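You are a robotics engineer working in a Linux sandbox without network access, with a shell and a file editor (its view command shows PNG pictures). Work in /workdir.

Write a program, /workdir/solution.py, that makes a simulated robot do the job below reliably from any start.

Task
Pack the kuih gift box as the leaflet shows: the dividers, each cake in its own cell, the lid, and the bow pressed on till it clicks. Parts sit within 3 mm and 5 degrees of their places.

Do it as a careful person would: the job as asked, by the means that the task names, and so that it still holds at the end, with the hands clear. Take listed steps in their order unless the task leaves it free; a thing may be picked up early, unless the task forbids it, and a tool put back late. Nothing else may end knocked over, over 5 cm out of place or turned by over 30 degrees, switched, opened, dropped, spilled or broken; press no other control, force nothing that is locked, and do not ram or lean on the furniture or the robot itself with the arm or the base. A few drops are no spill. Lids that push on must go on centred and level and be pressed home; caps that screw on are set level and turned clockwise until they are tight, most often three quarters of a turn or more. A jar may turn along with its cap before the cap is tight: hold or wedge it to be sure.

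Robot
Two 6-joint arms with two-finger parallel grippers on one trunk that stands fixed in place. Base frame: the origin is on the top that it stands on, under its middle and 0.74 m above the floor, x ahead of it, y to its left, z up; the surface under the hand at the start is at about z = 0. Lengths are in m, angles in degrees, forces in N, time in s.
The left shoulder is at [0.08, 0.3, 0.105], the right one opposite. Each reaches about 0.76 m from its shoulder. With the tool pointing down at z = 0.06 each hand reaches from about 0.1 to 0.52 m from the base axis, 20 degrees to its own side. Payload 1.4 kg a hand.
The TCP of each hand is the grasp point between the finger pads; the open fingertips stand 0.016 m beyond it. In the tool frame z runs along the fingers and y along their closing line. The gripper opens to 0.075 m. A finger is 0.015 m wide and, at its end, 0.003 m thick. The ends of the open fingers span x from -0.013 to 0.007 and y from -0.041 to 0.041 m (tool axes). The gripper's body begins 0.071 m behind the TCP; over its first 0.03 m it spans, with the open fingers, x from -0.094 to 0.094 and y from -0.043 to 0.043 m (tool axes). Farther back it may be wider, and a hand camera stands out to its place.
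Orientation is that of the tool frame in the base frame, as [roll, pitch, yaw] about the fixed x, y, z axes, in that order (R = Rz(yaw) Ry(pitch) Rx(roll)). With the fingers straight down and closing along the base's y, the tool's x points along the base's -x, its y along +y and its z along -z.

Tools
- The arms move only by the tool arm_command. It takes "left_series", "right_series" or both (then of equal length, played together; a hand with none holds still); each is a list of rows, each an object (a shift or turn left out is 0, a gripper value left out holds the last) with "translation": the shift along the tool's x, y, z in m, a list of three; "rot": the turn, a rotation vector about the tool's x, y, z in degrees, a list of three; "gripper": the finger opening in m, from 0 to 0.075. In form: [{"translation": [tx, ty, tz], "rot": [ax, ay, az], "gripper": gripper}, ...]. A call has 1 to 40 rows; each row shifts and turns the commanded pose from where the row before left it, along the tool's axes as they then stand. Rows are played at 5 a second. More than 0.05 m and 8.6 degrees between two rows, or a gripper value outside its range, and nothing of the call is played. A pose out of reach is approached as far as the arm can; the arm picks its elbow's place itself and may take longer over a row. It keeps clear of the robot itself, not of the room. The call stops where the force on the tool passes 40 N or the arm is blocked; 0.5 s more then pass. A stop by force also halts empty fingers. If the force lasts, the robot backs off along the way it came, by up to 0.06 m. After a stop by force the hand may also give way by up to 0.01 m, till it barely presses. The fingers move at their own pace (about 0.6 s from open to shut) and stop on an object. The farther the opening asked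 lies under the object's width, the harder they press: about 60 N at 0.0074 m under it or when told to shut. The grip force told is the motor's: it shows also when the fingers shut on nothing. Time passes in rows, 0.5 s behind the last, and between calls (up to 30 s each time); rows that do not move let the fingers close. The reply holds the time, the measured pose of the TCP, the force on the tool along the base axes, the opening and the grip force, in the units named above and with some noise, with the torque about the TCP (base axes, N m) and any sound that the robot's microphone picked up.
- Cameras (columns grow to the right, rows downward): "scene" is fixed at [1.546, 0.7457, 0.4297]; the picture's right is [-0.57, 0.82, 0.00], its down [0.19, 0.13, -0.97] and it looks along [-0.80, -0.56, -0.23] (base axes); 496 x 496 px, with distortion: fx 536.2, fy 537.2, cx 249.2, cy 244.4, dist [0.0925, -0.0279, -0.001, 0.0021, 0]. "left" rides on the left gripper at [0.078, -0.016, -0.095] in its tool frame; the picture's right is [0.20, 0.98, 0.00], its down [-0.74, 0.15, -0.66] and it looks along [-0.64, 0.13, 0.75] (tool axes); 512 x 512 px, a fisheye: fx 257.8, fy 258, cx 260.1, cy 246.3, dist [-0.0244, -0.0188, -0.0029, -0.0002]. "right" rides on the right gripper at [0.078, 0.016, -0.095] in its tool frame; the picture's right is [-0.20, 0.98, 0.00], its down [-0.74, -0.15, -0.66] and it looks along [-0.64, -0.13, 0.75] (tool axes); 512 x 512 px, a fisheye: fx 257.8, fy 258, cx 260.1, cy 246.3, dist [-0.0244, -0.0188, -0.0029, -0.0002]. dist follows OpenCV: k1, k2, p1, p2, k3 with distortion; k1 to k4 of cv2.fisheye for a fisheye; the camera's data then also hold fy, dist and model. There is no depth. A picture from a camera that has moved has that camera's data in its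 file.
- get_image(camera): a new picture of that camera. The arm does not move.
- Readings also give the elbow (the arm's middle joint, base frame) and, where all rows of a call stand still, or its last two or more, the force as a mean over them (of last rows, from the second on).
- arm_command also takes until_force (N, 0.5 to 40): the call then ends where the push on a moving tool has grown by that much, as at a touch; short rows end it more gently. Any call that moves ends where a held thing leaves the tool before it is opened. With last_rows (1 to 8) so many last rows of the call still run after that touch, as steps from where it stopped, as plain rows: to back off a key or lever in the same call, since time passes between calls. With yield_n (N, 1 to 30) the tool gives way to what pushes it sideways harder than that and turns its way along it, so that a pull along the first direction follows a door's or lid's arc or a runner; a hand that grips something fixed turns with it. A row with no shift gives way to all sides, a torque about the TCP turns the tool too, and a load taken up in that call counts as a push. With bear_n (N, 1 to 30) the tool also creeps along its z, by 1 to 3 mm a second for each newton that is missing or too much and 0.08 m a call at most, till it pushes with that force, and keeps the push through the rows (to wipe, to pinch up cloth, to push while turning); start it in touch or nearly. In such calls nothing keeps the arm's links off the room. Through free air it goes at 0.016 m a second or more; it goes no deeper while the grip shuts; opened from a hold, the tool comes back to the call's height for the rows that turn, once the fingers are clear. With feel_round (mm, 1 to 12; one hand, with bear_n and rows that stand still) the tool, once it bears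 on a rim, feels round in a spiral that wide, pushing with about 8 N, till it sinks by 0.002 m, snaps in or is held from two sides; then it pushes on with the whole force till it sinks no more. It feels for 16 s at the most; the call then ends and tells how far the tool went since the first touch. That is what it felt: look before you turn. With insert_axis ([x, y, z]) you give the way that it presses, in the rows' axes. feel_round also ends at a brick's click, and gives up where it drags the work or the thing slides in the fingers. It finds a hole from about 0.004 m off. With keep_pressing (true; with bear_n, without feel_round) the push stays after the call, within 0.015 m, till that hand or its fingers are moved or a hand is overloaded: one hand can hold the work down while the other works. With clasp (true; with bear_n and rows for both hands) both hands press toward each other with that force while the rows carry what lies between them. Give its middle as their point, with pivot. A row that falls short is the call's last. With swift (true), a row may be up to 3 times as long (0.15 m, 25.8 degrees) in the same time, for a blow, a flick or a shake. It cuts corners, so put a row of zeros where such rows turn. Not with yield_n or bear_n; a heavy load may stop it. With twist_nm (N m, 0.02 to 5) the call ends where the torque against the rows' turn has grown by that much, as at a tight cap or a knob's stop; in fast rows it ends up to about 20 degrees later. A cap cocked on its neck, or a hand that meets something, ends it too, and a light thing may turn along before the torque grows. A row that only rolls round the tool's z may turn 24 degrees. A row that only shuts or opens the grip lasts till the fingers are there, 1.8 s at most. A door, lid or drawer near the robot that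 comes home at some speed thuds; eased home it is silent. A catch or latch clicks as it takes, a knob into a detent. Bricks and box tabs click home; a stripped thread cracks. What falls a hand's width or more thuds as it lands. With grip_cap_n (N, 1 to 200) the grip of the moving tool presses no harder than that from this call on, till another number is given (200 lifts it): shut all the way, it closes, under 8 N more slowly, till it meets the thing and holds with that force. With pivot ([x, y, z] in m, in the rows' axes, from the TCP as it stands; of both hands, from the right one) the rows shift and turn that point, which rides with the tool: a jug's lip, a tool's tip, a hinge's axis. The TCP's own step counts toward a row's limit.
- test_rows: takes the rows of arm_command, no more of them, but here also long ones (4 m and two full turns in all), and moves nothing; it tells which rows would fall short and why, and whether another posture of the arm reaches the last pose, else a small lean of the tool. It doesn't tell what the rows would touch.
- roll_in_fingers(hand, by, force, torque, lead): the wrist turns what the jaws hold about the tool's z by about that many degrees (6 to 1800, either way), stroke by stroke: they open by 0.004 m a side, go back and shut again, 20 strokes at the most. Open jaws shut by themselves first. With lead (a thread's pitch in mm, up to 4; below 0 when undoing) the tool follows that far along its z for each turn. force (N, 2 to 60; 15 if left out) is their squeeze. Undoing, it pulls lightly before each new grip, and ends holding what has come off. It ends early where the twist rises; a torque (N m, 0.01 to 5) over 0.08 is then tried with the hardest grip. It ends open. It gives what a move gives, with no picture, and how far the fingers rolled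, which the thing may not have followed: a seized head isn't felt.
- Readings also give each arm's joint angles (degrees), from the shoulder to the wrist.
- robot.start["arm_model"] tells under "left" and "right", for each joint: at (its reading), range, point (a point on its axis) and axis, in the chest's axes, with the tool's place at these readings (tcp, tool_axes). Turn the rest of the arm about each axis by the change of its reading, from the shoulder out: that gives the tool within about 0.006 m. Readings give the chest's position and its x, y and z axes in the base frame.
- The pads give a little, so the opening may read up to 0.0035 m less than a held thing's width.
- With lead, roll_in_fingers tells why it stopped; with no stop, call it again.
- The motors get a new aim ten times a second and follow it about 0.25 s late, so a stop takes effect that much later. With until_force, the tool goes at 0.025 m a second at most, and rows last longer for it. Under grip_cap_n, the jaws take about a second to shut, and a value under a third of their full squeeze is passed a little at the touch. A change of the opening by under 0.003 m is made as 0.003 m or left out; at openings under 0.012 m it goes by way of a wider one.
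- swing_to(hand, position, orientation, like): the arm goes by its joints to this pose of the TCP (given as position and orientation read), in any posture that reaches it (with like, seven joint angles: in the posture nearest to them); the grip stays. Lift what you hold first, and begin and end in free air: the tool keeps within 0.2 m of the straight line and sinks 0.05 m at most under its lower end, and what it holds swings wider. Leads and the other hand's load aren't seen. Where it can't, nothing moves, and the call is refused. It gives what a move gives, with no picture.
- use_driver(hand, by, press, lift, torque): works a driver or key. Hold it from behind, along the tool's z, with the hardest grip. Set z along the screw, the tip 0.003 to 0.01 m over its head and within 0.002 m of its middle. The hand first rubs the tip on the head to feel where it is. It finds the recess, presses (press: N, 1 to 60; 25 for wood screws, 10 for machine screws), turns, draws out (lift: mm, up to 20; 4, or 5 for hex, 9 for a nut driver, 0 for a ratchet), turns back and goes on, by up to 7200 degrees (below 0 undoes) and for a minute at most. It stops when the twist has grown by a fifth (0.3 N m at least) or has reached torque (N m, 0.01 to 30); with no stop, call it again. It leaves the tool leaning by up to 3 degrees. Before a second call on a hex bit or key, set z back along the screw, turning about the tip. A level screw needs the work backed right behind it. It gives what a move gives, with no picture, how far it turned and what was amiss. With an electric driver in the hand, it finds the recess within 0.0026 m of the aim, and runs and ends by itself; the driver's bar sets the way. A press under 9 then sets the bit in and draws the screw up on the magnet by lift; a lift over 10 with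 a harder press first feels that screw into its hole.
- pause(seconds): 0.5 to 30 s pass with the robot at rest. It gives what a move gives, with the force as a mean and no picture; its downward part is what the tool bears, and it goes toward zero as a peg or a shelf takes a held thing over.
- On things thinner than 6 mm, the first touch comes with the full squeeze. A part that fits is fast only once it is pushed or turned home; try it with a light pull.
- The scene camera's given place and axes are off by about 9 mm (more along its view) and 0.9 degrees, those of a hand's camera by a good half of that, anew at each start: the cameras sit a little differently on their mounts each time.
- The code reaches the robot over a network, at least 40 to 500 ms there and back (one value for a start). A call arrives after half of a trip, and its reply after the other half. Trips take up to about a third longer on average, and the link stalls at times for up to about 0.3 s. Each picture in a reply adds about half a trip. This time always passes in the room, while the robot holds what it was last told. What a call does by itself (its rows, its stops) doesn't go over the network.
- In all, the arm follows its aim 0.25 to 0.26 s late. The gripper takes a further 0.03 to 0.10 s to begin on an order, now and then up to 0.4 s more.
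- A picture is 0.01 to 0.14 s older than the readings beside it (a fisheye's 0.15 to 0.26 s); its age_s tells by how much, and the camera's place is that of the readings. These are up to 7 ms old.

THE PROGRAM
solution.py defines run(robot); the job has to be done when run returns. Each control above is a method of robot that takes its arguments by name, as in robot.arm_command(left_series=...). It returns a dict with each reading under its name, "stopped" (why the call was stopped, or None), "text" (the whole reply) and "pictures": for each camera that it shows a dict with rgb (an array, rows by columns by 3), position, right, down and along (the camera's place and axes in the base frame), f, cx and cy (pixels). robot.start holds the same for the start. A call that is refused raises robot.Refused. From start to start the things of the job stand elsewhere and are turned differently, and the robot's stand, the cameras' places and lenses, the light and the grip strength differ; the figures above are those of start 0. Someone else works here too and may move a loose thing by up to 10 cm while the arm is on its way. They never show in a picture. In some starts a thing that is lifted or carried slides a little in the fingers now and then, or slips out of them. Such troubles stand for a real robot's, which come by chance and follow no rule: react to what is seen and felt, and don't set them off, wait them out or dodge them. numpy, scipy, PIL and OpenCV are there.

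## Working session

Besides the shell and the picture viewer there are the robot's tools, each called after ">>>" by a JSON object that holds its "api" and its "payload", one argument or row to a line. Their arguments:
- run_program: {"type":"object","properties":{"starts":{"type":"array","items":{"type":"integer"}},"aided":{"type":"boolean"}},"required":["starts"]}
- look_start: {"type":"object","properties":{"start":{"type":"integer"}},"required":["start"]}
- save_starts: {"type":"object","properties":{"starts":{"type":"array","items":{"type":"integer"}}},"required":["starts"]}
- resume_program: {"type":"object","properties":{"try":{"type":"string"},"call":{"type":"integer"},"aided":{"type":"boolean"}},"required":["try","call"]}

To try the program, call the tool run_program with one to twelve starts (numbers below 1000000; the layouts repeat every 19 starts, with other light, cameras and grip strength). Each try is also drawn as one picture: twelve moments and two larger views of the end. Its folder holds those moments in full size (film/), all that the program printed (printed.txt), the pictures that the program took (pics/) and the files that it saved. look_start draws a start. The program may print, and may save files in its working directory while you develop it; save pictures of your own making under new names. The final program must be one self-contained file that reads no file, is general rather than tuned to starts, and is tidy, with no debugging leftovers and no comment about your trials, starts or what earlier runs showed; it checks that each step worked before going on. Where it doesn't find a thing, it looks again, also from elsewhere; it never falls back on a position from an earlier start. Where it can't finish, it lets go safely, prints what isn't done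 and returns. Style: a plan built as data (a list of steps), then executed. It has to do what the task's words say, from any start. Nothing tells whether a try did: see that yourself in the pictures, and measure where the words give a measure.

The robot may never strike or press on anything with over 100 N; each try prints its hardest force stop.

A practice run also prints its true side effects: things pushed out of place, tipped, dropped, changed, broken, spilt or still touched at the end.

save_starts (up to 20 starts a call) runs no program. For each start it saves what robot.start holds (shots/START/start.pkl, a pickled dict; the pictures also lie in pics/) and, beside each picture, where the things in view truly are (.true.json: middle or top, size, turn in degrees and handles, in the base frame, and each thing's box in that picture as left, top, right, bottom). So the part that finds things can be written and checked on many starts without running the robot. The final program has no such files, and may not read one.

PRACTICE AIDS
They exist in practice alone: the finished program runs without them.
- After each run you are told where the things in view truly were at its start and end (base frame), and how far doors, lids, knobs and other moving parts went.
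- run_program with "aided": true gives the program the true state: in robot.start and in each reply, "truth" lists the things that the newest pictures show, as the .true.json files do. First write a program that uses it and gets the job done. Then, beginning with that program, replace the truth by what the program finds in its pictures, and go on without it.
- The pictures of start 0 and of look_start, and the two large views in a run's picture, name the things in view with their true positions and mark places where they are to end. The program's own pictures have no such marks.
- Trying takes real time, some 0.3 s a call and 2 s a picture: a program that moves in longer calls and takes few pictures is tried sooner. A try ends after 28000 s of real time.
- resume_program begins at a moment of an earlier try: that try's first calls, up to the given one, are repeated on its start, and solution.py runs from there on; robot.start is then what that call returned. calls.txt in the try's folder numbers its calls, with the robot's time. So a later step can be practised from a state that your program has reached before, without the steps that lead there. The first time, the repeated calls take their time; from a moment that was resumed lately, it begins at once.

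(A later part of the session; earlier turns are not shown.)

```bash
cd /workdir/dev; cat src/g_world.py src/h_moves.py src/k_plan.py
```

```text
# ---------------------------------------------------------------- the table

STOCK = ['box', 'tray', 'rack', 'leaflet', 'lid', 'bow', 'red cake'] + 2 * [
    'yellow divider', 'white divider', 'pink cake', 'yellow cake', 'blue cake', 'green cake']
CELL = 6 * MM
GRID = np.stack(np.meshgrid(np.arange(-.05, 1.05, CELL), np.arange(-.75, .75, CELL), indexing='ij'), -1)
ROUGH = spread(15, 15, .5, .1, .1, 12)          # how well a thing's pose is known when it is first spotted
ASKEW = spread(3, 3, 3, 3, 3, 3)
IN_SLOTS = spread(.4, 1.5, 3, 1, 2, 1)
IN_RACK = spread(2, .5, .3, .5, .1, .3)
SNUG = spread(.3, .3, .3, .1, .1, .3)


class World:
    """Both arms, and everything on the table as far as it is known."""

    def __init__(self, robot):
        self.robot, self.belief = robot, Belief()
        self.arms = [Arm(robot, self.belief, side) for side in ('left', 'right')]
        self.things = [Thing(self.belief, kind) for kind in STOCK]
        self.box, self.tray, self.rack, self.leaflet, self.lid, self.bow = self.things[:6]
        self.probe = Node(self.belief, None, np.eye(4), ROUGH)
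        self.bare = np.zeros(GRID.shape[:2], bool)
        self.looks = 0

    def forget(self):
        self.belief.forget()
        self.bare[:] = False
        for arm in self.arms:
            arm.merits.clear()

    def found(self, *but):
        return [thing for thing in self.things if thing.found and thing not in but]

    def contents(self, *holders):
        return [thing for thing in self.found() if thing.parent in holders]

    def other(self, arm):
        return self.arms[arm is self.arms[0]]

    def look(self, arm, *wanted):
        """Takes a picture with this hand, follows the things that are known and seeks those that are not.

        Tells whether the wanted things were all seen in it.
        """
        arm.take(self.robot.get_image(camera=arm.side)['pictures'][arm.side], arm.held is None)
        self.looks += 1
        self.mask_robot(arm)
        if arm.held:
            arm.held.squeeze(arm.opening)
        eye = arm.camera.pose[:3, 3]
        things = [thing for thing in self.things if not self.covered(thing)]
        for thing in sorted(things, key=lambda t: (t is not self.box, -t.shape.radius / norm(t.pose[:3, 3] - eye))):
            if thing.found:
                self.track(arm, thing, thing in wanted)
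        for holder in (self.box, self.rack):
            if sum(part.seen == self.looks for part in self.contents(holder)) > 2:
                holder.missed, holder.seen, holder.merit = False, self.looks, 1.
        for thing in things:
            if not thing.found:
                self.seek(arm, thing, .64)
            elif (thing.missed or thing in wanted and thing.merit < .8) and thing.parent is None:
                self.seek(arm, thing, max(.8 if thing.seen == self.looks else .72, thing.merit + .06))
        self.chart(arm)
        return all(thing.seen == self.looks for thing in wanted)

    def mask_robot(self, arm):
        view, seen_from, other = arm.view, inv(arm.camera.pose), self.other(arm)
        view.cover(TRUNK, seen_from)
        for *centre, radius in carry(seen_from, other.balls(other.q)):
            size = np.arcsin(min((radius + .012) / norm(centre), 1)) * view.focus[0] * 1.15
            cv2.circle(view.clear, view.project(np.array(centre)).round().astype(int).tolist(), int(size), 0, -1)

    def judge(self, arm, node, shape, others, slack):
        """Matches a shape near a node's pose, and rates the match by its edges and its tints."""
        match = arm.match(node, shape, others, slack)
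        pose = inv(arm.camera.pose) @ node.pose @ twist(match.offset)
        match.area, match.agrees = arm.view.agreement(shape, pose, arm.scene(others))
        edges = max(match.share, match.crisp - .1)
        match.merit = min((edges + min(match.agrees, .9)) / 2, edges + .17) * (match.length > 60)
        return match

    def blur(self, thing):
        return BLUR * dict(tray=8, leaflet=8, rack=4).get(thing.kind, 1)

    def covered(self, thing):
        return self.lid.parent is self.box and self.box in (thing, thing.parent) and thing not in (self.lid, self.bow)

    def holder(self, thing):
        return next((arm for arm in self.arms if arm.held is thing), None)

    def slack(self, thing):
        """How far a thing may have moved unnoticed, by where it is."""
        if self.holder(thing):
            return thing.play()
        return dict(divider=IN_SLOTS, bow=ASKEW).get(thing.family, NUDGE) if thing.parent is self.box else NUDGE

    def track(self, arm, thing, wanted):
        """Refines a thing's pose if the picture shows it, and marks it as missed if it should but does not."""
        slack = self.slack(thing)
        match = self.judge(arm, thing, thing.shape, self.found(thing), slack / 3)
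        believed = best = thing.local
        for sunk in (0, .009, .018) if self.holder(thing) else (0,):
            if wanted and match.merit < (.65 if sunk else .8):
                thing.local = believed @ shift(z=-sunk)
                wide = self.judge(arm, thing, thing.shape, self.found(thing), 2.5 * slack)
                if wide.merit > max(match.merit + .1, .72) and wide.length > .6 * match.length:
                    match, best = wide, thing.local
                    self.belief.loosen(thing, 2.5 * slack)
        thing.local = best
        thing.merit = match.merit
        if match.length > 90:
            arm.merits.append(match.merit)
        if match.merit > .62 or match.share > .45 + 30 / (match.length + 1):
            arm.accept(thing, match, self.blur(thing), slack)
            thing.missed, thing.seen = False, self.looks
        elif match.area > 400 and match.length > 90 and match.merit < .45 or match.area > 150 and match.agrees < .25:
            thing.missed = thing is not self.leaflet and (wanted or arm.held is not self.lid)

    def unexplained(self, arm, thing, others):
        """The pixels that show neither the robot nor a known thing that could be taken for this one."""
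        view, clear = arm.view, arm.view.clear
        view.clear = clear.copy()
        holders = [self.box, self.lid] + [self.tray] * (thing.family == 'cake')
        for known in others:
            if not known.missed and known not in holders:
                view.cover(known.shape, inv(arm.camera.pose) @ known.pose, 2)
        free, view.clear = view.clear, clear
        return free

    def places(self, step):
        places = GRID[::step, ::step].reshape(-1, 2)
        if self.leaflet.found:
            places = places[(places - self.leaflet.pose[:2, 3]) @ self.leaflet.pose[:2, 0] > -.25]
        return places

    def seek(self, arm, thing, least):
        """Looks for a thing anywhere in the picture, and takes the best match with more than the least merit."""
        kind = thing.kind
        if 'divider' in kind and not self.rack.found or 'cake' in kind and not self.tray.found:
            return
        others = [other for other in self.found(thing) if other.parent is not thing]
        shape, look, best = SHAPES[kind], LOOKS[kind], None
        if thing is self.rack:
            load = [(part.kind, part.local) for part in self.contents(thing)] if thing.found else SLOTS
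            shape, look = rack_shape(load), LOOKS['full rack'] if len(load) > 2 else look
        places = self.places(3 if thing is self.leaflet else 2 if thing in (self.box, self.tray) else 1)
        for pose, score in arm.view.spot(look, arm.camera.pose, self.unexplained(arm, thing, others), places, 4):
            if norm(pose[:3, 3] - arm.camera.pose[:3, 3]) > .8 or thing is self.leaflet and score < .68:
                continue
            for turn in [0] if look[0] or kind in ('bow', 'red cake') else [0, 30, 60]:
                guess = pose @ flat(0, 0, turn * DEG, self.level(kind, pose))
                self.probe.put(None, guess, ROUGH)
                match = self.judge(arm, self.probe, shape, others, SNUG)
                fit = guess @ twist(match.offset)
                if match.merit > least and not self.crowded(thing, fit, others):
                    least, best = match.merit, (guess, match)
            if least > .88:
                break
        if best:
            known, yaw = thing.found, yaw_of(thing.pose)
            thing.put(None, best[0], ROUGH)
            arm.accept(thing, best[1], self.blur(thing))
            if known:
                thing.relabel(np.round((yaw - yaw_of(thing.pose)) / thing.period) * thing.period)
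            thing.found, thing.missed, thing.seen, thing.merit = True, False, self.looks, least
            if thing is self.rack and not known:
                self.fill_rack()

    def crowded(self, thing, pose, others):
        """Whether a thing could not stand at a pose, for its twin is there or the tray's rim."""
        if thing.family == 'cake' and 90 * MM < abs((inv(self.tray.pose) @ pose)[:2, 3]).max() < 124 * MM:
            return True
        return any(twin.kind == thing.kind and norm((twin.pose - pose)[:3, 3]) < .015 for twin in others)

    def fill_rack(self):
        for kind, slot in SLOTS:
            divider = next(thing for thing in self.things if thing.kind == kind and not thing.found)
            divider.put(self.rack, self.rack.pose @ slot, IN_RACK)
            divider.found = True

    def level(self, kind, pose):
        """The height of what a thing of this kind stands on at this place."""
        levels = [(self.lid, LID_SEAT + LID_TOP)] * (kind == 'bow' and self.covered(self.box))
        for holder, height in levels + [(self.tray, 4 * MM), (self.box, FLOOR)]:
            over = (abs((inv(holder.pose) @ pose)[:2, 3]) < holder.shape.high[0]).all()
            if over and holder.found and holder.kind != kind:
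                return height
        return 0.

    def chart(self, arm):
        """Notes the spots of the table that this picture shows to be bare."""
        if any(thing.seen == self.looks for thing in self.things):
            points = apply(inv(arm.camera.pose), np.insert(GRID, 2, 0, -1))
            bare = cv2.erode(arm.view.tints['table'] * arm.view.clear, np.ones((5, 5)))
            self.bare |= (arm.view.sample(bare, arm.view.project(points)) > .8) & (norm(points) < .7)

    @staticmethod
    def cells(points):
        """Where points lie on the grid, as pixels."""
        return ((points[..., :2] - GRID[0, 0]) / CELL)[..., ::-1]

    def floor_plan(self, *but, balls=()):
        """For each spot of the grid, how far it is from the table's edge, the things on it and these balls."""
        def fill(image, points):
            return cv2.fillConvexPoly(image, cv2.convexHull(self.cells(points).round().astype(np.int32)), 1)

        standing = [apply(thing.pose, thing.bulk.corners[0]) for thing in self.found() if thing.parent is None]
        spanned, taken = np.zeros((2, *self.bare.shape), np.uint8)
        self.bare |= cv2.dilate(fill(spanned, np.concatenate(standing)), np.ones((9, 9))) > 0
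        for thing in self.found(*but):
            for corners in thing.bulk.corners * (thing.parent not in but):
                fill(taken, apply(thing.pose, corners))
        for ball in balls:
            if ball[2] - ball[3] < RIM + 8 * MM:
                cv2.circle(taken, self.cells(ball).round().astype(int).tolist(), round(ball[3] / CELL), 1, -1)
        table = cv2.morphologyEx(self.bare.astype(np.uint8), cv2.MORPH_CLOSE, np.ones((15, 15)))
        taken[TRUNK.gap(np.eye(4), np.insert(GRID, [2, 2], .02, -1)[..., None, :]) < 0] = 1
        return cv2.distanceTransform(table * (1 - taken), cv2.DIST_L2, 5) * CELL
# ---------------------------------------------------------------- getting about

def leaning(tilt):
    """The tool pointing down and ahead along x, tilted by so many degrees from upright."""
    return about(1, np.pi - np.asarray(tilt) * DEG)


def raised(poses, up, back=0.):
    return shift(z=up) @ poses @ shift(z=-back)


def stance(arm, heading, out, up, tilt):
    """The posture with the TCP at this heading (degrees), distance and height from the arm's base."""
    facing = frame(arm.chain.base) @ about(2, np.asarray(heading) * DEG)
    return arm.chain.joints(facing @ shift(out, 0, up) @ leaning(tilt))


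TUCKED = (.2, .32, 45)
# Where each hand looks from when things are sought: heading toward the other arm, distance, height, tilt.
LOOKOUTS = [(0, .22, .32, 45), (35, .28, .25, 22), (65, .27, .25, 22), (35, .3, .32, 50), (-10, .28, .25, 22)]
FAR_LOOKOUTS = [(heading, out, up, tilt) for out, up, tilt in ((.45, .2, 40), (.3, .17, 10), (.56, .16, 45))
                for heading in (20, 45, -5, 70, -30, 90)]
TRAVEL = np.array([.45, .35, .3, .2, .15, .1])      # roughly how far each joint carries the hand (m a radian)


class Mover(World):
    """Moves the arms so that they keep clear of everything."""

    def __init__(self, robot):
        super().__init__(robot)
        self.dice = np.random.default_rng(1)

    def room(self, arm, q, opening=None, but=(), load=None, alone=False):
        """The least gap between the arm in each posture, with its load, and anything else."""
        balls, other = arm.balls(q, opening), self.other(arm)
        hand, own = balls[..., :-9, :], balls[..., -9:-6, :]
        balls = np.delete(balls, -9, -2)
        if load is not None:
            balls = np.concatenate([carry(arm.flange.pose_at(q) @ load[1], load[0].bulk.balls), balls], -2)
        theirs = other.balls(other.q)[np.r_[0, 1, -25:0]]
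        gaps = [(balls[..., 2] - balls[..., 3]).min(-1), TRUNK.gap(np.eye(4), np.delete(balls, [-8, -7], -2))]
        for some, more, spare in [(hand, own, .01)] + [(balls[..., ::2, :], theirs, .05)] * (not alone):
            apart = norm(some[..., :, None, :3] - more[..., None, :, :3]) - some[..., 3:] - more[..., None, :, 3]
            gaps.append(apart.min((-1, -2)) - spare)
        for thing in self.found(arm.held, *but):
            gaps.append(thing.bulk.gap(thing.pose, balls) - .008 * (thing is self.leaflet))
        return np.min(gaps, 0)

    def route(self, arm, goal, margin=.014):
        """The shortest clear way to a posture over straight stretches of the joints, or None."""
        load = arm.held and (arm.held, arm.held.local)
        ends = np.array([arm.q, goal])
        tools, rooms = arm.flange.pose_at(ends), self.room(arm, ends, load=load)
        lifted = [arm.joints_for(raised(tools, up, back))
                  for up, back in ((.02, .02), (.04, 0), (.05, .05), (.1, .05), (.15, .15))]
        headings = np.sort(ends[:, 0]) / DEG + [-40, 40]
        drawn = stance(arm, *self.dice.uniform([headings[0], .2, .1, 10], [headings[1], .55, .35, 55], (40, 4)).T)
        drawn[:, 4:] = self.dice.random((40, 1)) * ends[self.dice.integers(2, size=40), 4:]
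        stops = np.concatenate([*lifted, stance(arm, ends[:, 0] / DEG, *TUCKED), drawn])
        stops = stops[np.isfinite(arm.strain(stops))]
        stops = np.r_[ends, stops[self.room(arm, stops, load=load) > margin]]
        lengths = norm((stops[:, None] - stops) * TRAVEL) + .03
        checked = set()
        while True:
            before = dijkstra(lengths, indices=1, return_predecessors=True)[1]
            if before[0] < 0:
                return None
            way = [0]
            while way[-1] != 1:
                way.append(before[way[-1]])
            for a, b in set(zip(way, way[1:])) - checked:
                q = np.linspace(stops[a], stops[b], int(lengths[a, b] / .012) + 2)
                away = norm(arm.flange.pose_at(q)[:, None, :3, 3] - tools[:, :3, 3])
                if (self.room(arm, q, load=load) < np.minimum((rooms - MM + .15 * away).min(1), margin)).any():
                    lengths[a, b] = lengths[b, a] = 0
                    break
                checked.add((a, b))
            else:
                return stops[way[1:]]

    def go(self, arm, goal, grip=None):
        """Travels to a posture."""
        way = self.route(arm, goal)
        if way is None:
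            raise Setback('no clear way')
        for q in way:
            if arm.follow([q], .025 if arm.held else .04, free=True, grip=grip):
                raise Setback('the arm was stopped on its way')

    def park(self, arm):
        """Tucks an arm in, turned away from the other one."""
        q = stance(arm, np.array([40, 25, 10, -5, -20, -35]) * np.sign(arm.chain.base[1]), *TUCKED)
        q = q[np.argmax(np.minimum(self.room(arm, q), .025))]
        if norm(q - arm.q) > .1:
            self.go(arm, q)

    def use(self, arm):
        """Gets the other arm out of this one's way."""
        self.park(self.other(arm))
        return arm

    def rise(self):
        """Lifts both hands from where they start, before anything is known of the table."""
        for arm in self.arms:
            arm.follow([stance(arm, arm.q[0] / DEG, *place) for place in ((.33, .2, 15), (.22, .32, 45))], .04)

    def scan(self, lookouts, done):
        """Looks from one lookout after the other until done says so."""
        for arm in self.arms:
            for k, (heading, *place) in enumerate(lookouts):
                q = stance(arm, -heading * np.sign(arm.chain.base[1]), *place)
                if done():
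                    return True
                if np.isfinite(arm.strain(q)) and self.room(arm, q, .075) > .02 and self.route(arm, q) is not None:
                    self.go(arm, q, grip=(.075, .05, .03, .015)[k % 4])
                    self.look(arm)
            self.go(arm, stance(arm, 0, *TUCKED))
        return done()

    def vantages(self, arm, point):
        """Postures from which this hand's camera has the point in free view, the best first."""
        heading = np.arctan2(*(point - arm.chain.base)[1::-1])
        turn, tilt, far = self.dice.uniform([-40, 0, .2], [40, 55, .5], (300, 3)).T
        poses = (frame(point) @ about(2, heading + turn * DEG) @ leaning(tilt)
                 @ frame(far[:, None] * [.25, 0, -.97] - arm.camera.local[:3, 3]))
        q = arm.joints_for(poses)
        cost = arm.strain(q) + 8 * far + tilt / 60 + self.dice.random(300) * .5
        best = np.argsort(cost)[:min(40, np.isfinite(cost).sum())]
        best = best[self.room(arm, q[best]) > .025]
        return [(cost[k], arm, q[k]) for k in best]

    def inspect(self, thing):
        """Looks at a thing from close by, from elsewhere if need be, and at last all over the table."""
        for _ in range(3):
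            choices = [choice for arm in self.arms for choice in self.vantages(arm, thing.pose[:3, 3])[:1]]
            if choices:
                _, arm, q = min(choices, key=lambda choice: choice[0])
                self.go(self.use(arm), q)
                if self.look(arm, thing):
                    return
        thing.missed = True
        if thing.parent is self.box:
            thing.put(None, thing.pose, ROUGH)
        if not any(self.scan(lookouts, lambda: not thing.missed) for lookouts in (LOOKOUTS, FAR_LOOKOUTS)):
            raise Setback(f'the {thing.kind} is nowhere to be seen')

    def survey(self):
        """Finds everything, and learns on the way how the arms and cameras truly stand.

        Where the pictures do not agree well with one another, it begins again from the better guess at the wrists.
        """
        for enough in (.81, .78, .74, .7):
            self.forget()
            self.scan(LOOKOUTS, lambda: False)
            if min(np.mean(arm.merits or [0]) for arm in self.arms) > enough:
                break
        else:
            raise Setback('the pictures do not agree')
        if self.leaflet.found:
            self.scan(FAR_LOOKOUTS, lambda: all(thing.found for thing in self.things))
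        missing = [thing.kind for thing in self.things if not thing.found]
        if missing:
            raise Setback('not found: ' + ', '.join(missing))
# ---------------------------------------------------------------- the plan

@dataclass(eq=False)
class Part:
    """One part of the leaflet: its picture's number, its kind and its place in the box's axes."""
    picture: int
    kind: str
    place: np.ndarray

    @property
    def family(self):
        return self.kind.split()[-1]


@dataclass
class Step:
    """One step of the plan: what it is called, the packer's job that does it, and that job's arguments."""
    title: str
    job: Callable
    details: tuple = ()


def in_cell(picture, tint, column, row):
    return Part(picture, tint + ' cake', shift(column * PITCH, row * PITCH, FLOOR))


def packing(parts, later=()):
    """A step for each of these parts; they and the later ones are to go in with the box in one place."""
    return [Step(f'put in the {part.kind} of picture {part.picture}', Packer.pack, (part, [*parts[k + 1:], *later]))
            for k, part in enumerate(parts)]


DIVIDERS = [Part(2, 'yellow divider', flat(0, PITCH / 2, 0, FLOOR)),
            Part(2, 'yellow divider', flat(0, -PITCH / 2, 0, FLOOR)),
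            Part(3, 'white divider', flat(PITCH / 2, 0, np.pi / 2, FLOOR)),
            Part(3, 'white divider', flat(-PITCH / 2, 0, np.pi / 2, FLOOR))]
CAKES = [in_cell(4, 'yellow', 1, 1), in_cell(4, 'pink', 0, 1), in_cell(4, 'blue', -1, 1),
         in_cell(5, 'red', 0, 0), in_cell(5, 'green', 1, 0), in_cell(5, 'green', -1, 0),
         in_cell(6, 'blue', 1, -1), in_cell(6, 'pink', 0, -1), in_cell(6, 'yellow', -1, -1)]
LID = Part(7, 'lid', shift(z=LID_SEAT))
BOW = Part(8, 'bow', shift(z=LID_SEAT + STUD_FOOT))

PLAN = [
    Step('lift the hands', Packer.rise),
    Step('find everything', Packer.survey),
    Step('draw far dividers within reach', Packer.draw_dividers, (DIVIDERS,)),
    Step('stand the box for the dividers', Packer.stage, (DIVIDERS,)),
    *packing(DIVIDERS),
    Step('draw a far lid within reach', Packer.draw_lid, ([*CAKES, LID, BOW],)),
    Step('stand the box for the cakes', Packer.stage, ([*CAKES, LID, BOW],)),
    *packing(CAKES, [LID, BOW]),
    *[Step(f'check the {cake.kind} of picture {cake.picture} again', Packer.pack, (cake, [])) for cake in CAKES],
    Step('press the lid on', Packer.pack, (LID, [BOW])),
    Step('press the bow on till it clicks', Packer.pack, (BOW, [])),
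]


def run(robot):
    packer, left = Packer(robot), list(PLAN)
    try:
        while left:
            packer.persist(left[0].job, *left[0].details)
            left.pop(0)
    except Setback as setback:
        print(f'Gave up: {setback}. Not done:', '; '.join(step.title for step in left))
    packer.let_go()
    if not left:
        print('The box is packed.')
```

```bash
cd /workdir/dev; cat src/b_things.py src/d_belief.py; cat xf.py harness.py res.sh lg.sh f.sh
```

```text
# Colours as they look where the table has the first of them.
COLOUR = dict(table=(185, 150, 140), far=(170, 168, 152), hand=(55, 52, 50), card=(50, 47, 44), floor=(58, 55, 52),
              rib=(140, 122, 75), wood=(100, 70, 36), lemon=(165, 122, 38), white=(175, 168, 152),
              gold=(175, 130, 45), steel=(130, 122, 115), leaf=(58, 98, 35), pink=(205, 100, 135),
              yellow=(160, 115, 30), blue=(78, 98, 158), green=(74, 135, 48), red=(160, 40, 28),
              rice=(125, 122, 102), shade=(60, 55, 45), ribbon=(32, 100, 55), paper=(205, 203, 190), print=(95, 92, 82))
STUFF = list(COLOUR)

PITCH = 61 * MM            # from cell to cell of the box
FLOOR = 6 * MM             # top of the box's floor
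RIM = 38 * MM
LENGTH = 179 * MM          # of a divider
HEIGHT = 22 * MM
LID_SEAT = 26 * MM         # the lid's lower edge when it is on
LID_TOP = 16 * MM
STUD_FOOT = 17.6 * MM      # where the bow rests, over the lid's lower edge


def box_shape():
    wall = [(x, side * y, z) for side in (1, -1) for z in (3, 37.5) for x, y in ((90, 90), (92.6, 91), (91.8, 91.8))]
    ribs = [('rib', [(x, slot + side * y, z) for x in (85.2, 90)
                     for y, z in ((2.1, 6), (5, 6), (2.1, 24.8), (4.4, 29.8), (5, 29.8))])
            for slot in (-30.5, 30.5) for side in (1, -1)]
    return Shape([('floor', brick((-90, 90), (-90, 90), (0, 6)), False)] + fourfold([('card', wall)] + ribs))


def divider_shape(stuff):
    return Shape([(stuff, [(side * x, y, z) for side in (1, -1) for y in (-1.5, 1.5)
                           for x, z in ((87, 0), (89.5, 2.3), (89.5, 20.5), (88, 22))])])


SLOTS = [(tint + ' divider', shift(0, y * MM, 6 * MM))
         for tint, y in (('yellow', -48), ('yellow', -16), ('white', 16), ('white', 48))]


def rack_shape(load=()):
    """The rack's plate and its pairs of blocks, with a load of dividers: (kind, pose)."""
    blocks = [('wood', brick((x - 10, x + 10), (y - 6.8, y + 6.8), (6, 13)), False)
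              for x in (-62, 62) for y in (-48, -16, 16, 48)]
    dividers = [(SHAPES[kind].solids[0][0], apply(pose, SHAPES[kind].corners[0]) / MM) for kind, pose in load]
    return Shape([('wood', brick((-75.5, 75.5), (-59.5, 59.5), (0, 6)))] + blocks + dividers)


def cake_shape(*layers):
    return Shape([(stuff, slab(16, 2.1, zs)) for stuff, zs in layers])


def on_leaflet(u, v, out=0):
    """The point u mm from the leaflet's left edge and v mm up from its foot; x points out of its face."""
    return out - .485 * v, u - 214, .875 * v


STEP_PICTURES = [[(u + 102.5 * (k % 4), v - 88 * (k // 4)) for u, v in ((46, 249), (98, 237), (77, 191), (24, 207))]
                 for k in range(7)]
PICTURES = STEP_PICTURES + [[(90, 87), (158, 72), (133, 12), (66, 32)], [(283, 12), (352, 12), (352, 81), (283, 81)]]


def leaflet_shape():
    board = [on_leaflet(*corner) for corner in brick((0, 428), (0, 303), (-3, 0))]
    return Shape([('paper', board)] + [('print', [on_leaflet(u, v, out) for u, v in picture for out in (0, .3)])
                                       for picture in PICTURES])


# A finger from its tip back: tool z, x of its back edge, and y of its inner and outer faces (mm).
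FINGER = [(14, -1, .2, 2.7), (8, -10, .2, 3.8), (0, -17, .2, 5.3), (-9, -25.6, .8, 6.7), (-16, -31.7, 1.2, 8.7),
          (-28, -43, 2, 13.8), (-40, -52, 2.5, 18.7), (-49, -58, 2.5, 22.5), (-72, -75, 2.5, 24)]
FRONT = 7                  # tool x of the fingers' front faces (mm)


@functools.lru_cache(64)
def hand_shape(opening):
    """The gripper at an opening given in mm."""
    fingers = [('hand', [(x, side * (opening / 2 + y), z) for z, back, inner, outer in FINGER[i:i + 2]
                         for x, y in ((FRONT, 0), (FRONT, outer), (back, inner), (back, inner + 1))], i < 7)
               for side in (1, -1) for i in range(len(FINGER) - 1)]
    return Shape(fingers + [('hand', brick((-90, 8), (-70, 70), (-112, -64)), False),
                            ('hand', brick((-70, -7), (-32, 32), (-220, -112)), False)])


@functools.lru_cache(64)
def hand_balls(opening, camera_y):
    """Balls (x, y, z, radius) that fill the gripper and its camera at an opening given in mm."""
    table, balls = np.array(FINGER, float)[::-1], []
    for z in (13, 8, 2, -5, -13, -23, -36, -52):
        back, outer = (np.interp(z, table[:, 0], table[:, column]) for column in (1, 3))
        for x, r in ((FRONT - outer / 2, outer / 2), ((FRONT + back) / 2, outer / 3), (back + 2, 2)):
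            balls += [(x, side * (opening / 2 + r), z, r) for side in (1, -1)]
    balls += [(x, y, -88, 24) for x in (-68, -44, -20) for y in (-35, 0, 35)]
    balls += [(-44, 0, -125, 36), (-44, 0, -166, 42), (-80, 0, -166, 32)]
    balls += [(78, camera_y, -95, 16), (88, camera_y, -107, 16)]
    balls += [(52, camera_y, -112, 11), (26, camera_y / 2, -122, 11), (4, 0, -128, 14)]
    return np.array(balls) * MM


SHAPES = {
    'box': box_shape(),
    'yellow divider': divider_shape('lemon'),
    'white divider': divider_shape('white'),
    'rack': rack_shape(),
    'leaflet': leaflet_shape(),
    'tray': Shape([('leaf', brick((-102, 102), (-102, 102), (0, 3.3)))] + fourfold(
        [('steel', [(x, side * (x - 2), z) for side in (1, -1)
                    for x, z in ((102, 0), (102, 4), (109, 11), (112, 10))])])),
    'pink cake': cake_shape(('pink', (0, 28))),
    'yellow cake': cake_shape(('yellow', (0, 28))),
    'blue cake': cake_shape(('blue', (0, 10)), ('rice', (10, 16)), ('blue', (16, 28))),
    'green cake': cake_shape(('rice', (0, 16)), ('green', (16, 28))),
    'red cake': Shape([('red', lathe([(15.9, 0), (17.5, 8), (16.7, 15), (13.4, 21), (5, 26)]))]),
    'lid': Shape(fourfold([('gold', [(x, side * x, z) for x in (87.6, 91.6) for side in (1, -1) for z in (16, 16.3)])])
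                 + [('gold', lathe([(14.2, 16), (14.2, 17.6)])),
                    ('gold', lathe([(7.8, 17.6), (7.8, 31.3), (6.8, 32.3)]))]),
    'bow': Shape([('ribbon', lathe([(12.3, 0), (12.3, 17.2)])),
                  ('ribbon', lathe([(18, 17.2), (22.7, 22), (22.6, 27), (17, 32), (8, 36.8)]))]),
}

# The turn after which a thing looks the same again, where that is not a quarter turn.
PERIODS = {'yellow divider': 180, 'white divider': 180, 'rack': 180, 'leaflet': 360, 'red cake': 15, 'bow': 15}

# In its cell a cake's sides are in the shade, and its top is what shows.
TOPS = {tint + ' cake': Shape([(tint, slab(16, 2.1, (27.5, 28))), ('shade', slab(16, 2.1, (0, 27.5)), False)])
        for tint in ('pink', 'yellow', 'blue', 'green')}

# What an arm has to keep clear of, where that is more than the eye makes out.
BULKS = {
    'lid': Shape([('gold', brick((-97, 97), (-97, 97), (0, 16))), ('gold', lathe([(8, 16), (8, 32)], 8))]),
    'leaflet': Shape([('paper', [on_leaflet(u, v, 2) for u in (-4, 432) for v in (0, 307)]
                       + brick([-195], (-216, 216), [0])),
                      ('far', brick((-400, -245), (-1500, 1500), (0, 1500)))]),
    'red cake': Shape([('red', lathe([(17.5, 0), (17.5, 26)], 8))]),
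    'bow': Shape([('ribbon', lathe([(12.3, 0), (22.7, 20), (22.7, 30), (8, 37)], 8))]),
}
BULKS = SHAPES | BULKS
TRUNK = Shape([('hand', np.add(lathe([(50, 0), (50, 120)], 8), (30, 20, 0))),
               ('hand', np.add(lathe([(50, 120), (60, 900)], 8), (30, 20, 0)))]
              + [('hand', brick((0, 120), (y - 60, y + 60), (0, 90))) for y in (-300, 300)])


def square(half, z, count=4):
    """Points spread along the sides of a square."""
    side = [(half, y, z) for y in np.linspace(-half, half, 2 * count + 1)[1::2]]
    return np.concatenate([apply(about(2, k * np.pi / 2), side) for k in range(4)])


def ring(radius, z, count=12):
    return lathe([(radius, z)], count)


def cake_look(tint):
    return 0, [(tint, True, ring(7, 22, 6)), (tint, False, ring(36, 14))]


def divider_look(tint):
    along = np.linspace(-70, 70, 8)
    return 180, [(tint, True, [(0, 0, 14)]), (tint, True, brick(along, [0], [14])),
                 (tint, False, brick(along, (-25, 25), [14])), (tint, False, brick((-115, 115), [0], [14]))]


# How each kind is first spotted: the turn after which it repeats (0: no turn is tried), and rows of
# (tint, whether these points have it, points in mm). The first row holds for any turn.
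LOOKS = {
    'box': (0, [('dark', True, ring(75, 25)), ('dark', False, ring(145, 19, 24))]),
    'tray': (90, [('green', True, ring(40, 4) + ring(90, 4)), ('green', True, square(90, 4, 6)),
                  ('green', False, square(125, 8, 6))]),
    'full rack': (360, [('yellow', True, ring(30, 10)),
                        ('yellow', True, brick((-50, -25, 0, 25, 50), (-48, -16), [20])),
                        ('pale', True, brick((-70, -35, 0, 35, 70), (16, 48), [22])),
                        ('table', True, brick((-115, 115), (-48, 0, 48), [10]) + brick((-50, 0, 50), (-90, 90), [8]))]),
    'rack': (360, [('yellow', True, ring(30, 6)), ('yellow', True, brick((-65, -25, 25, 65), (-50, 50), [6])),
                   ('table', True, brick((-105, 105), (-48, 0, 48), [0]) + brick((-50, 0, 50), (-88, 88), [0]))]),
    'lid': (90, [('yellow', True, ring(3, 24, 4)), ('gilt', True, square(91, 16, 8)), ('gilt', False, square(55, 16))]),
    'leaflet': (360, [('paper', True, [(-5, 0, 25)]), ('table', True, [(25, y, 0) for y in range(-200, 201, 50)]),
                      ('paper', False, [on_leaflet(*np.mean(picture, 0)) for picture in PICTURES]),
                      ('paper', True, [on_leaflet(*np.mean(picture, 0) + (du, 0)) for picture in PICTURES
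                                       for du in (-50, 50)])]),
    'bow': (0, [('ribbon', True, ring(10, 25, 6)), ('ribbon', False, ring(42, 20))]),
    'green cake': (0, [('green', True, ring(7, 28, 6)), ('pale', True, brick([17], (-8, 0, 8), (5, 9, 13))),
                       ('bright', True, ring(7, 28, 6))]),
    **{tint + ' cake': cake_look(tint) for tint in ('pink', 'yellow', 'blue', 'red')},
    'yellow divider': divider_look('yellow'),
    'white divider': divider_look('pale'),
}
# The tint of each stuff, and the share of its pixels that usually shows it.
TINT_OF = dict(card=('dark', .7), lemon=('yellow', .9), white=('pale', .55), gold=('gilt', .55), leaf=('green', .7),
               pink=('pink', .55), yellow=('yellow', .95), blue=('blue', .9), green=('green', .9), rice=('pale', .7),
               red=('red', .85), ribbon=('ribbon', .8), paper=('pale', .95), wood=('yellow', .9))
# ---------------------------------------------------------------- what is known

class Belief:
    """One Kalman filter over the errors of both arms, their cameras and the places of all things."""

    def __init__(self):
        self.cover, self.members = np.zeros((0, 0)), {}

    def join(self, member, sigma):
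        known = len(self.cover)
        self.cover = np.pad(self.cover, (0, len(sigma)))
        self.members[member], member.slot = sigma, slice(known, len(self.cover))
        self.loosen(member, sigma)

    def forget(self):
        """Doubts everything again as at the start."""
        for member, sigma in self.members.items():
            member.forget()
            self.loosen(member, sigma, keep=0)

    def loosen(self, member, sigma, keep=1.):
        """Adds doubt to a member's part of the state; keep is how much of the old error lasts."""
        self.cover[member.slot] *= keep
        self.cover[:, member.slot] *= keep
        self.cover[member.slot, member.slot] += covariance(sigma)

    def fuse(self, J, weight, pull):
        """Takes in a measurement of J @ state that is given in information form."""
        PJ = self.cover @ J.T
        gain = PJ @ np.linalg.inv(np.eye(len(J)) + weight @ J @ PJ)
        self.cover = self.cover - gain @ weight @ PJ.T
        self.cover = (self.cover + self.cover.T) / 2
        for member in self.members:
            member.correct(gain[member.slot] @ pull)


class Node:
    """A pose that is held relative to a parent node (None: the robot's base frame)."""

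    def __init__(self, belief, parent, local, sigma):
        self.belief, self.parent, self.local, self.first = belief, parent, local, (parent, local)
        belief.join(self, sigma)

    @property
    def pose(self):
        return self.local if self.parent is None else self.parent.pose @ self.local

    def jacobian(self):
        """How the node moves, as a twist in the base frame, with each number of the filter's state."""
        J = np.zeros((6, len(self.belief.cover))) if self.parent is None else self.parent.jacobian()
        J[:, self.slot] += adjoint(self.pose)
        return J

    def correct(self, change):
        self.local = self.local @ twist(change)

    def forget(self):
        self.parent, self.local = self.first

    def relabel(self, turn):
        """Turns the node's axes about their z, as a symmetric thing allows."""
        cover, A = self.belief.cover, adjoint(about(2, -turn))
        self.local = self.local @ about(2, turn)
        cover[self.slot] = A @ cover[self.slot]
        cover[:, self.slot] = cover[:, self.slot] @ A.T

    def put(self, parent, pose, sigma):
        """Starts afresh at this pose in the base frame, riding on another parent."""
        self.parent, self.local = parent, pose if parent is None else inv(parent.pose) @ pose
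        self.belief.loosen(self, sigma, keep=0)


class Chain:
    """An arm's nominal kinematics, in closed form and for stacks of poses.

    Joints: heading, shoulder (from upright), elbow (from straight), wrist pitch, wrist yaw, roll.
    """

    def __init__(self, model, chest):
        joints = [0, 1, 3, 4, 5, 6]
        points, axes = np.array(model['point'])[joints] + chest, np.array(model['axis'])[joints]
        tool = frame(np.array(model['tcp']) + chest, np.array(model['tool_axes']).T)
        wrist = points[5] + axes[5] * ((points[4] - points[5]) @ axes[5])
        self.base = points[0] * [1, 1, 0]
        self.shoulder = np.array([norm((points[1] - points[0])[:2]), points[1, 2]])
        self.lengths = norm(np.diff([*points[1:4], wrist], axis=0))
        self.tip = (tool[:3, 3] - wrist) @ tool[:3, :3]
        sense = np.sign([axes[0, 2], 1, 1, 1, axes[4] @ tool[:3, 0], axes[5] @ tool[:3, 2]])
        travel = (np.array(model['range']).T - model['at'])[:, joints] * DEG
        self.low, self.high = np.sort(self.joints(tool) + sense * travel, axis=0)

    def joints(self, tool):
        """The joint angles for a tool pose; the elbow is straight (0) where it is out of reach."""
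        wrist = tool[..., :3, 3] - tool[..., :3, :3] @ self.tip - self.base
        heading = np.arctan2(wrist[..., 1], wrist[..., 0])
        M = about(2, -heading) @ tool
        pitch = np.arctan2(M[..., 0, 2], M[..., 2, 2]) % (2 * np.pi)
        upper, fore, last = self.lengths
        r = norm(wrist[..., :2]) - self.shoulder[0] - last * np.sin(pitch)
        z = wrist[..., 2] - self.shoulder[1] - last * np.cos(pitch)
        elbow = np.arccos(np.clip((r * r + z * z - upper ** 2 - fore ** 2) / (2 * upper * fore), -1, 1))
        lean = np.arctan2(r, z) - np.arctan2(fore * np.sin(elbow), upper + fore * np.cos(elbow))
        return np.stack([heading, lean, elbow, pitch - lean - elbow, -np.arcsin(np.clip(M[..., 1, 2], -1, 1)),
                         np.arctan2(M[..., 1, 0], M[..., 1, 1])], -1)

    def links(self, q):
        """The places of the shoulder, the elbow and the two wrist joints."""
        angles = np.cumsum(q[..., 1:4], -1)
        steps = self.lengths[:, None] * np.stack([np.sin(angles), np.cos(angles)], -1)
        r, z = np.moveaxis(self.shoulder + np.tri(4, 3, -1) @ steps, -1, 0)
        return self.base + np.stack([r * np.cos(q[..., :1]), r * np.sin(q[..., :1]), z], -1)

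    def tool(self, q):
        turn = about(2, q[..., 0]) @ about(1, q[..., 1:4].sum(-1)) @ about(0, q[..., 4]) @ about(2, q[..., 5])
        return frame(self.links(q)[..., 3, :]) @ turn @ frame(self.tip)

    def loads(self, q):
        """The weight's torque on each joint (N m), roughly."""
        links, heading = self.links(q), np.stack([np.cos(q[..., 0]), np.sin(q[..., 0])], -1)
        hand = apply(self.tool(q), [(-.03, 0, -.09)])
        r = (np.concatenate([links, hand], -2)[..., :2] * heading[..., None, :]).sum(-1)
        weights = np.array([0, 10, 7, 6, 7])
        return np.stack([(r[..., k + 1:] - r[..., k:k + 1]) @ weights[k + 1:] for k in range(3)], -1)


class Flange:
    """The tool as it truly stands for given motor angles: joint offsets, sag and a shifted base."""

    LASH = .08 * DEG
    USUAL = np.array([0, .2, -.3, 0, 0, 0, .05, .055, .3]) * DEG     # six joint offsets, and three sags a N m

    def __init__(self, belief, chain, q):
        self.chain, self.q, self.lash, self.errors = chain, q, 0., self.USUAL
        self.base = Node(belief, None, frame(chain.base + [.0028, 0, -.0018]) @ about(1, -.75 * DEG),
                         spread(2, 2, 2, .2, .2, .1))
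        belief.join(self, np.array([.5, .4, .4, 2.8, 1.8, 2.6, .03, .03, .1]) * DEG)
        # The arm is set up so that joint offsets leave the TCP in place when it points down at mid reach.
        middle = chain.joints(frame(chain.base + [.33, 0, .1]) @ about(1, np.pi))
        self.pinned = (chain.tool(middle + 1e-6 * np.eye(6)) - chain.tool(middle))[:, :3, 3].T / 1e-6

    def correct(self, change):
        self.errors = self.errors + change

    def forget(self):
        """The wrist's offsets are the large ones: what was learnt of them stays as the first guess."""
        self.errors = np.r_[self.USUAL[:3], self.errors[3:6], self.USUAL[6:]]

    def bent(self, q):
        """True minus read joint angles."""
        return self.errors[:6] + (self.errors[6:] * self.chain.loads(q)) @ np.eye(3, 6, 1) + self.lash * np.eye(6)[0]

    def mounting(self):
        return self.base.pose @ frame(-self.chain.base - self.pinned @ self.errors[:6])

    def pose_at(self, q):
        return self.mounting() @ self.chain.tool(q + self.bent(q))

    def joints_for(self, pose):
        q = self.chain.joints(inv(self.mounting()) @ pose)
        return q - self.bent(q - self.bent(q))

    @property
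    def pose(self):
        return self.pose_at(self.q)

    def jacobian(self):
        poses = self.mounting() @ self.chain.tool(self.q + self.bent(self.q) + 1e-6 * np.eye(7, 6, -1))
        screws = untwist(poses[1:] @ inv(poses[0])).T / 1e-6
        J = self.base.jacobian()
        J[:, self.slot] = np.c_[screws - np.eye(6, 3) @ self.pinned, screws[:, 1:4] * self.chain.loads(self.q)]
        return J
import sys;sys.path.insert(0,'/workdir/dev')
from harness import *
def job(W):
    try:steps(W,range(len(PLAN)));print('ALL DONE')
    except Setback as e:print('GAVE UP',e);ck(W,'fail')
    W.let_go()
def run(robot):main(robot,job)
"""dev: runs a function on a Packer with logging, drawn pictures, checkpoints and a recording."""
import sys,os,time,traceback,pickle,copy;sys.path.insert(0,'/workdir/dev')
import sol,dbg,cv2,numpy as np
from sol import *
from rec import Recorder,Replay
np.set_printoptions(precision=1,suppress=True,linewidth=200)
U=spread(1,1,1,1,1,1)
PARTS=DIVIDERS+CAKES+[LID,BOW]
LOG=[];CFG=dict(out='.',draw=True,base=0)
def log(*a):LOG.append(' '.join(str(x) for x in a))
def say(*a):log(*a);print(*a)
def calls(R):return CFG['base']+(len(R.log) if isinstance(R,Recorder) else R.n)
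def patch(cls,name):
    def deco(f):
        old=getattr(cls,name);old=getattr(old,'orig',old)
        def new(s,*a,**k):return f(old,s,*a,**k)
        new.orig=old;setattr(cls,name,new)
    return deco
@patch(World,'look')
def _(f,W,arm,*wanted):
    r=f(W,arm,*wanted)
    log('look',W.looks,arm.side,dbg.tracks(W,wanted) if wanted else '','MISSED '+','.join(dbg.short(t) for t in W.things if t.missed) if any(t.missed for t in W.things) else '', 'inhand %s'%(untwist(arm.held.local)/U) if arm.held else '')
    if CFG['draw']:cv2.imwrite(f"{CFG['out']}/L{W.looks:03d}.jpg",dbg.draw(W,arm,sol),[1,88])
    return r
@patch(World,'forget')
def _(f,W):
    if W.looks:say('RESURVEY',[round(np.mean(a.merits or [0]),2) for a in W.arms],*[a.flange.errors[3:6]/DEG for a in W.arms])
    f(W)
@patch(World,'judge')
def _(f,W,arm,node,*a):
    m=f(W,arm,node,*a);node.latest=dbg.Brief(m);return m
@patch(Arm,'send')
def _(f,a,poses,grip=None,**kw):
    try:r=f(a,poses,grip,**kw);return r
    except Exception as e:r=repr(e);raise
    finally:
        if 'r' in locals():
            e=a.told(a.reply)
            ex=[x for x in a.reply['text'].split('\n') if not x.startswith(('left','right','time','chest'))]
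            log(' ',calls(a.robot),'t%.0f'%a.reply['time'],a.side[0],len(poses),'p',a.pose[:3,3]*1e3,'lag',(poses[-1]-e)[:3,3]*1e3,'F',a.force,'w%.1f g%.1f'%(a.opening*1e3,a.reply[a.side+'_grip_force']),r or '',' '.join(ex)[:200])
@patch(Arm,'follow')
def _(f,a,path,stride,**kw):
    r=f(a,path,stride,**kw);g=a.chain.tool(np.array(path[-1]));e=a.chain.tool(a.q)
    LOG[-1]+=' miss %s %.1f'%((e-g)[:3,3]*1e3,sol.apart(e,g)[1]/DEG);return r
@patch(Setback,'__init__')
def _(f,e,*a):
    f(e,*a);log('SETBACK',a[0])
class P(pickle.Pickler):
    def persistent_id(s,o):
        if isinstance(o,(Recorder,Replay)):return 'robot'
        if isinstance(o,(View,Match)):return 'none'
        if isinstance(o,Shape):return 'none'
        if isinstance(o,Part):return PARTS.index(o) if o in PARTS else None
        if isinstance(o,dict) and 'pictures' in o:return 'reply'
def ck(W,name):
    log('CK',name,calls(W.robot))
    with open(f"{CFG['out']}/ck_{name}.pkl",'wb') as f:P(f).dump((calls(W.robot),W))
def load(path,R):
    class Un(pickle.Unpickler):
        def persistent_load(s,i):return PARTS[i] if isinstance(i,int) else dict(robot=R,none=None,reply=R.start)[i]
    CFG['base'],W=Un(open(path,'rb')).load()
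    for t in W.things:t.shape,t.bulk,t.family=(TOPS if t.parent is W.box and t.kind in TOPS else SHAPES)[t.kind],BULKS[t.kind],t.kind.split()[-1]
    W.setbacks=0
    if isinstance(W.belief.members,list):W.belief.members=dict.fromkeys(W.belief.members)
    for a in W.arms:a.merits=getattr(a,'merits',[])
    for t in W.things:t.home=getattr(t,'home',None);t.taken_at=getattr(t,'taken_at',t.home);t.seen=t.seen or -2
    for t in W.things:t.period=PERIODS.get(t.kind,90)*DEG
    for a in W.arms:a.shunned=getattr(a,'shunned',[])
    return W
def main(robot,job,out='.',resume=None):
    CFG.update(out=out,base=0);LOG.clear()
    R=robot if isinstance(robot,Replay) else Recorder(robot);W=load('/workdir/runs/'+resume,R) if resume else Packer(R);t0=time.time()
    try:job(W)
    except Replay.End as e:print('replay ends at',e)
    except Exception:
        print(traceback.format_exc()[-(60 if 'too many' in traceback.format_exc()[-40:] else 500):])
    if R is not robot and 'truth' in robot.start and len(W.packed)>9:
        import score
        try:say(score.score(robot.get_image(camera='scene')['truth']))
        except Exception as e:print('no score',repr(e))
    print('real %.0fs cpu %.0fs looks %d calls %d'%(time.time()-t0,time.process_time(),W.looks,calls(R)))
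    open(out+'/log.txt','w').write('\n'.join(LOG)+'\n')
    if R is not robot:R.save();ck(W,'end')
    return W
def err(W,way):return untwist(inv(W.box.pose@way.place)@way.thing.pose)/U
@patch(Packer,'way')
def _(f,W,step,things=None):
    w=f(W,step,things)
    if things is None:log('WAY',step.kind,w and '%s %.1f tilt %.0f at %s'%(w.arm.side,w.cost,np.arccos(-w.grasp[2,2])/DEG,w.grasp[:3,3]*1e3))
    return w
@patch(Packer,'sits')
def _(f,W,step,*a):
    t=W.packed.get(step)
    if t is None or t.parent is not W.box:return f(W,step,*a)
    last=[t.pose];put=t.put
    t.put=lambda *x:(last.append(t.pose),put(*x))
    try:r=f(W,step,*a)
    finally:del t.put
    T=inv(W.seat(t,step.place))@(last[-1] if len(last)>1 else t.pose)
    log('SITS',step.kind,r,T[:3,3]*1e3,'%.1f %.1f'%(np.arccos(min(T[2,2],1))/DEG,wrap(yaw_of(T),np.pi/2)/DEG));return r
@patch(Packer,'stand')
def _(f,W,steps,*a):
    t=time.process_time();r=f(W,steps,*a)
    log('STAND',len(steps),r and '%s %s %.0f -> %s %.0f rel %.0f'%(r[0].arm.side,r[0].path[0,:2,3]*1e3,yaw_of(r[0].path[0])/DEG,r[0].path[-1,:2,3]*1e3,yaw_of(r[0].path[-1])/DEG,r[1]/DEG),'%.0fs'%(time.process_time()-t));return r
def told(h):return h and '%s %s turn %.0f tilt %.0f at %s by %s'%(dbg.short(h.thing),h.arm.side,yaw_of(inv(h.path[0])@h.path[-1])/DEG,np.arccos(-h.poses[0,2,2])/DEG,h.grasp[:2,3]*1e3,(h.path[-1]-h.path[0])[:2,3]*1e3)
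@patch(Packer,'lid_haul')
def _(f,W,*but):
    h=f(W,*but);log('HAUL',len(but),'lack %.0f'%(1e3*W.lid_lack(W.lid.pose)),told(h));return h
@patch(Packer,'tugs')
def _(f,W,*but):
    hs=f(W,*but);log('TUGS',len(but),np.array([1e3*W.too_far(d.pose) for d in W.contents(W.rack)]),' | '.join(told(h) for h in hs));return hs
def steps(W,ks):
    for k in ks:ck(W,k);log('STEP',PLAN[k].title);W.persist(PLAN[k].job,*PLAN[k].details)
#!/bin/bash
# res.sh RUN k0 [k1]: builds a solution that resumes at step k0
cd /workdir/dev; sed "s/RUN/$1/; s/K0/$2/g; s/K1/${3:-30}/" xr.py > /tmp/xr.py; python3 build.py /tmp/xr.py; grep "CK $2 " ../runs/$1/log.txt
#!/bin/bash
# lg.sh RUN from-pattern n : compact log
sed 's/ miss.*//; s/stopped in row \([0-9]*\) ([a-z ]*): the held thing left the tool.*/LEFT@\1/; s/; the commanded pose.*//; s/lag \[[^]]*\] //; s/  */ /g; s/\[ /[/g' ../runs/$1/log.txt | grep -A${3:-30} -m1 -- "$2" | cut -c1-${W:-150}
#!/bin/bash
sed -n "$2,$3p" ../runs/$1/log.txt | sed 's/stopped in row \([0-9]*\) ([a-z ]*): the held thing left the tool.*/LEFT@\1/; s/; the commanded pose.*//; s/lag \[[^]]*\] //; s/  */ /g; s/\[ /[/g; s/inhand.*//' | cut -c1-${W:-140}
```

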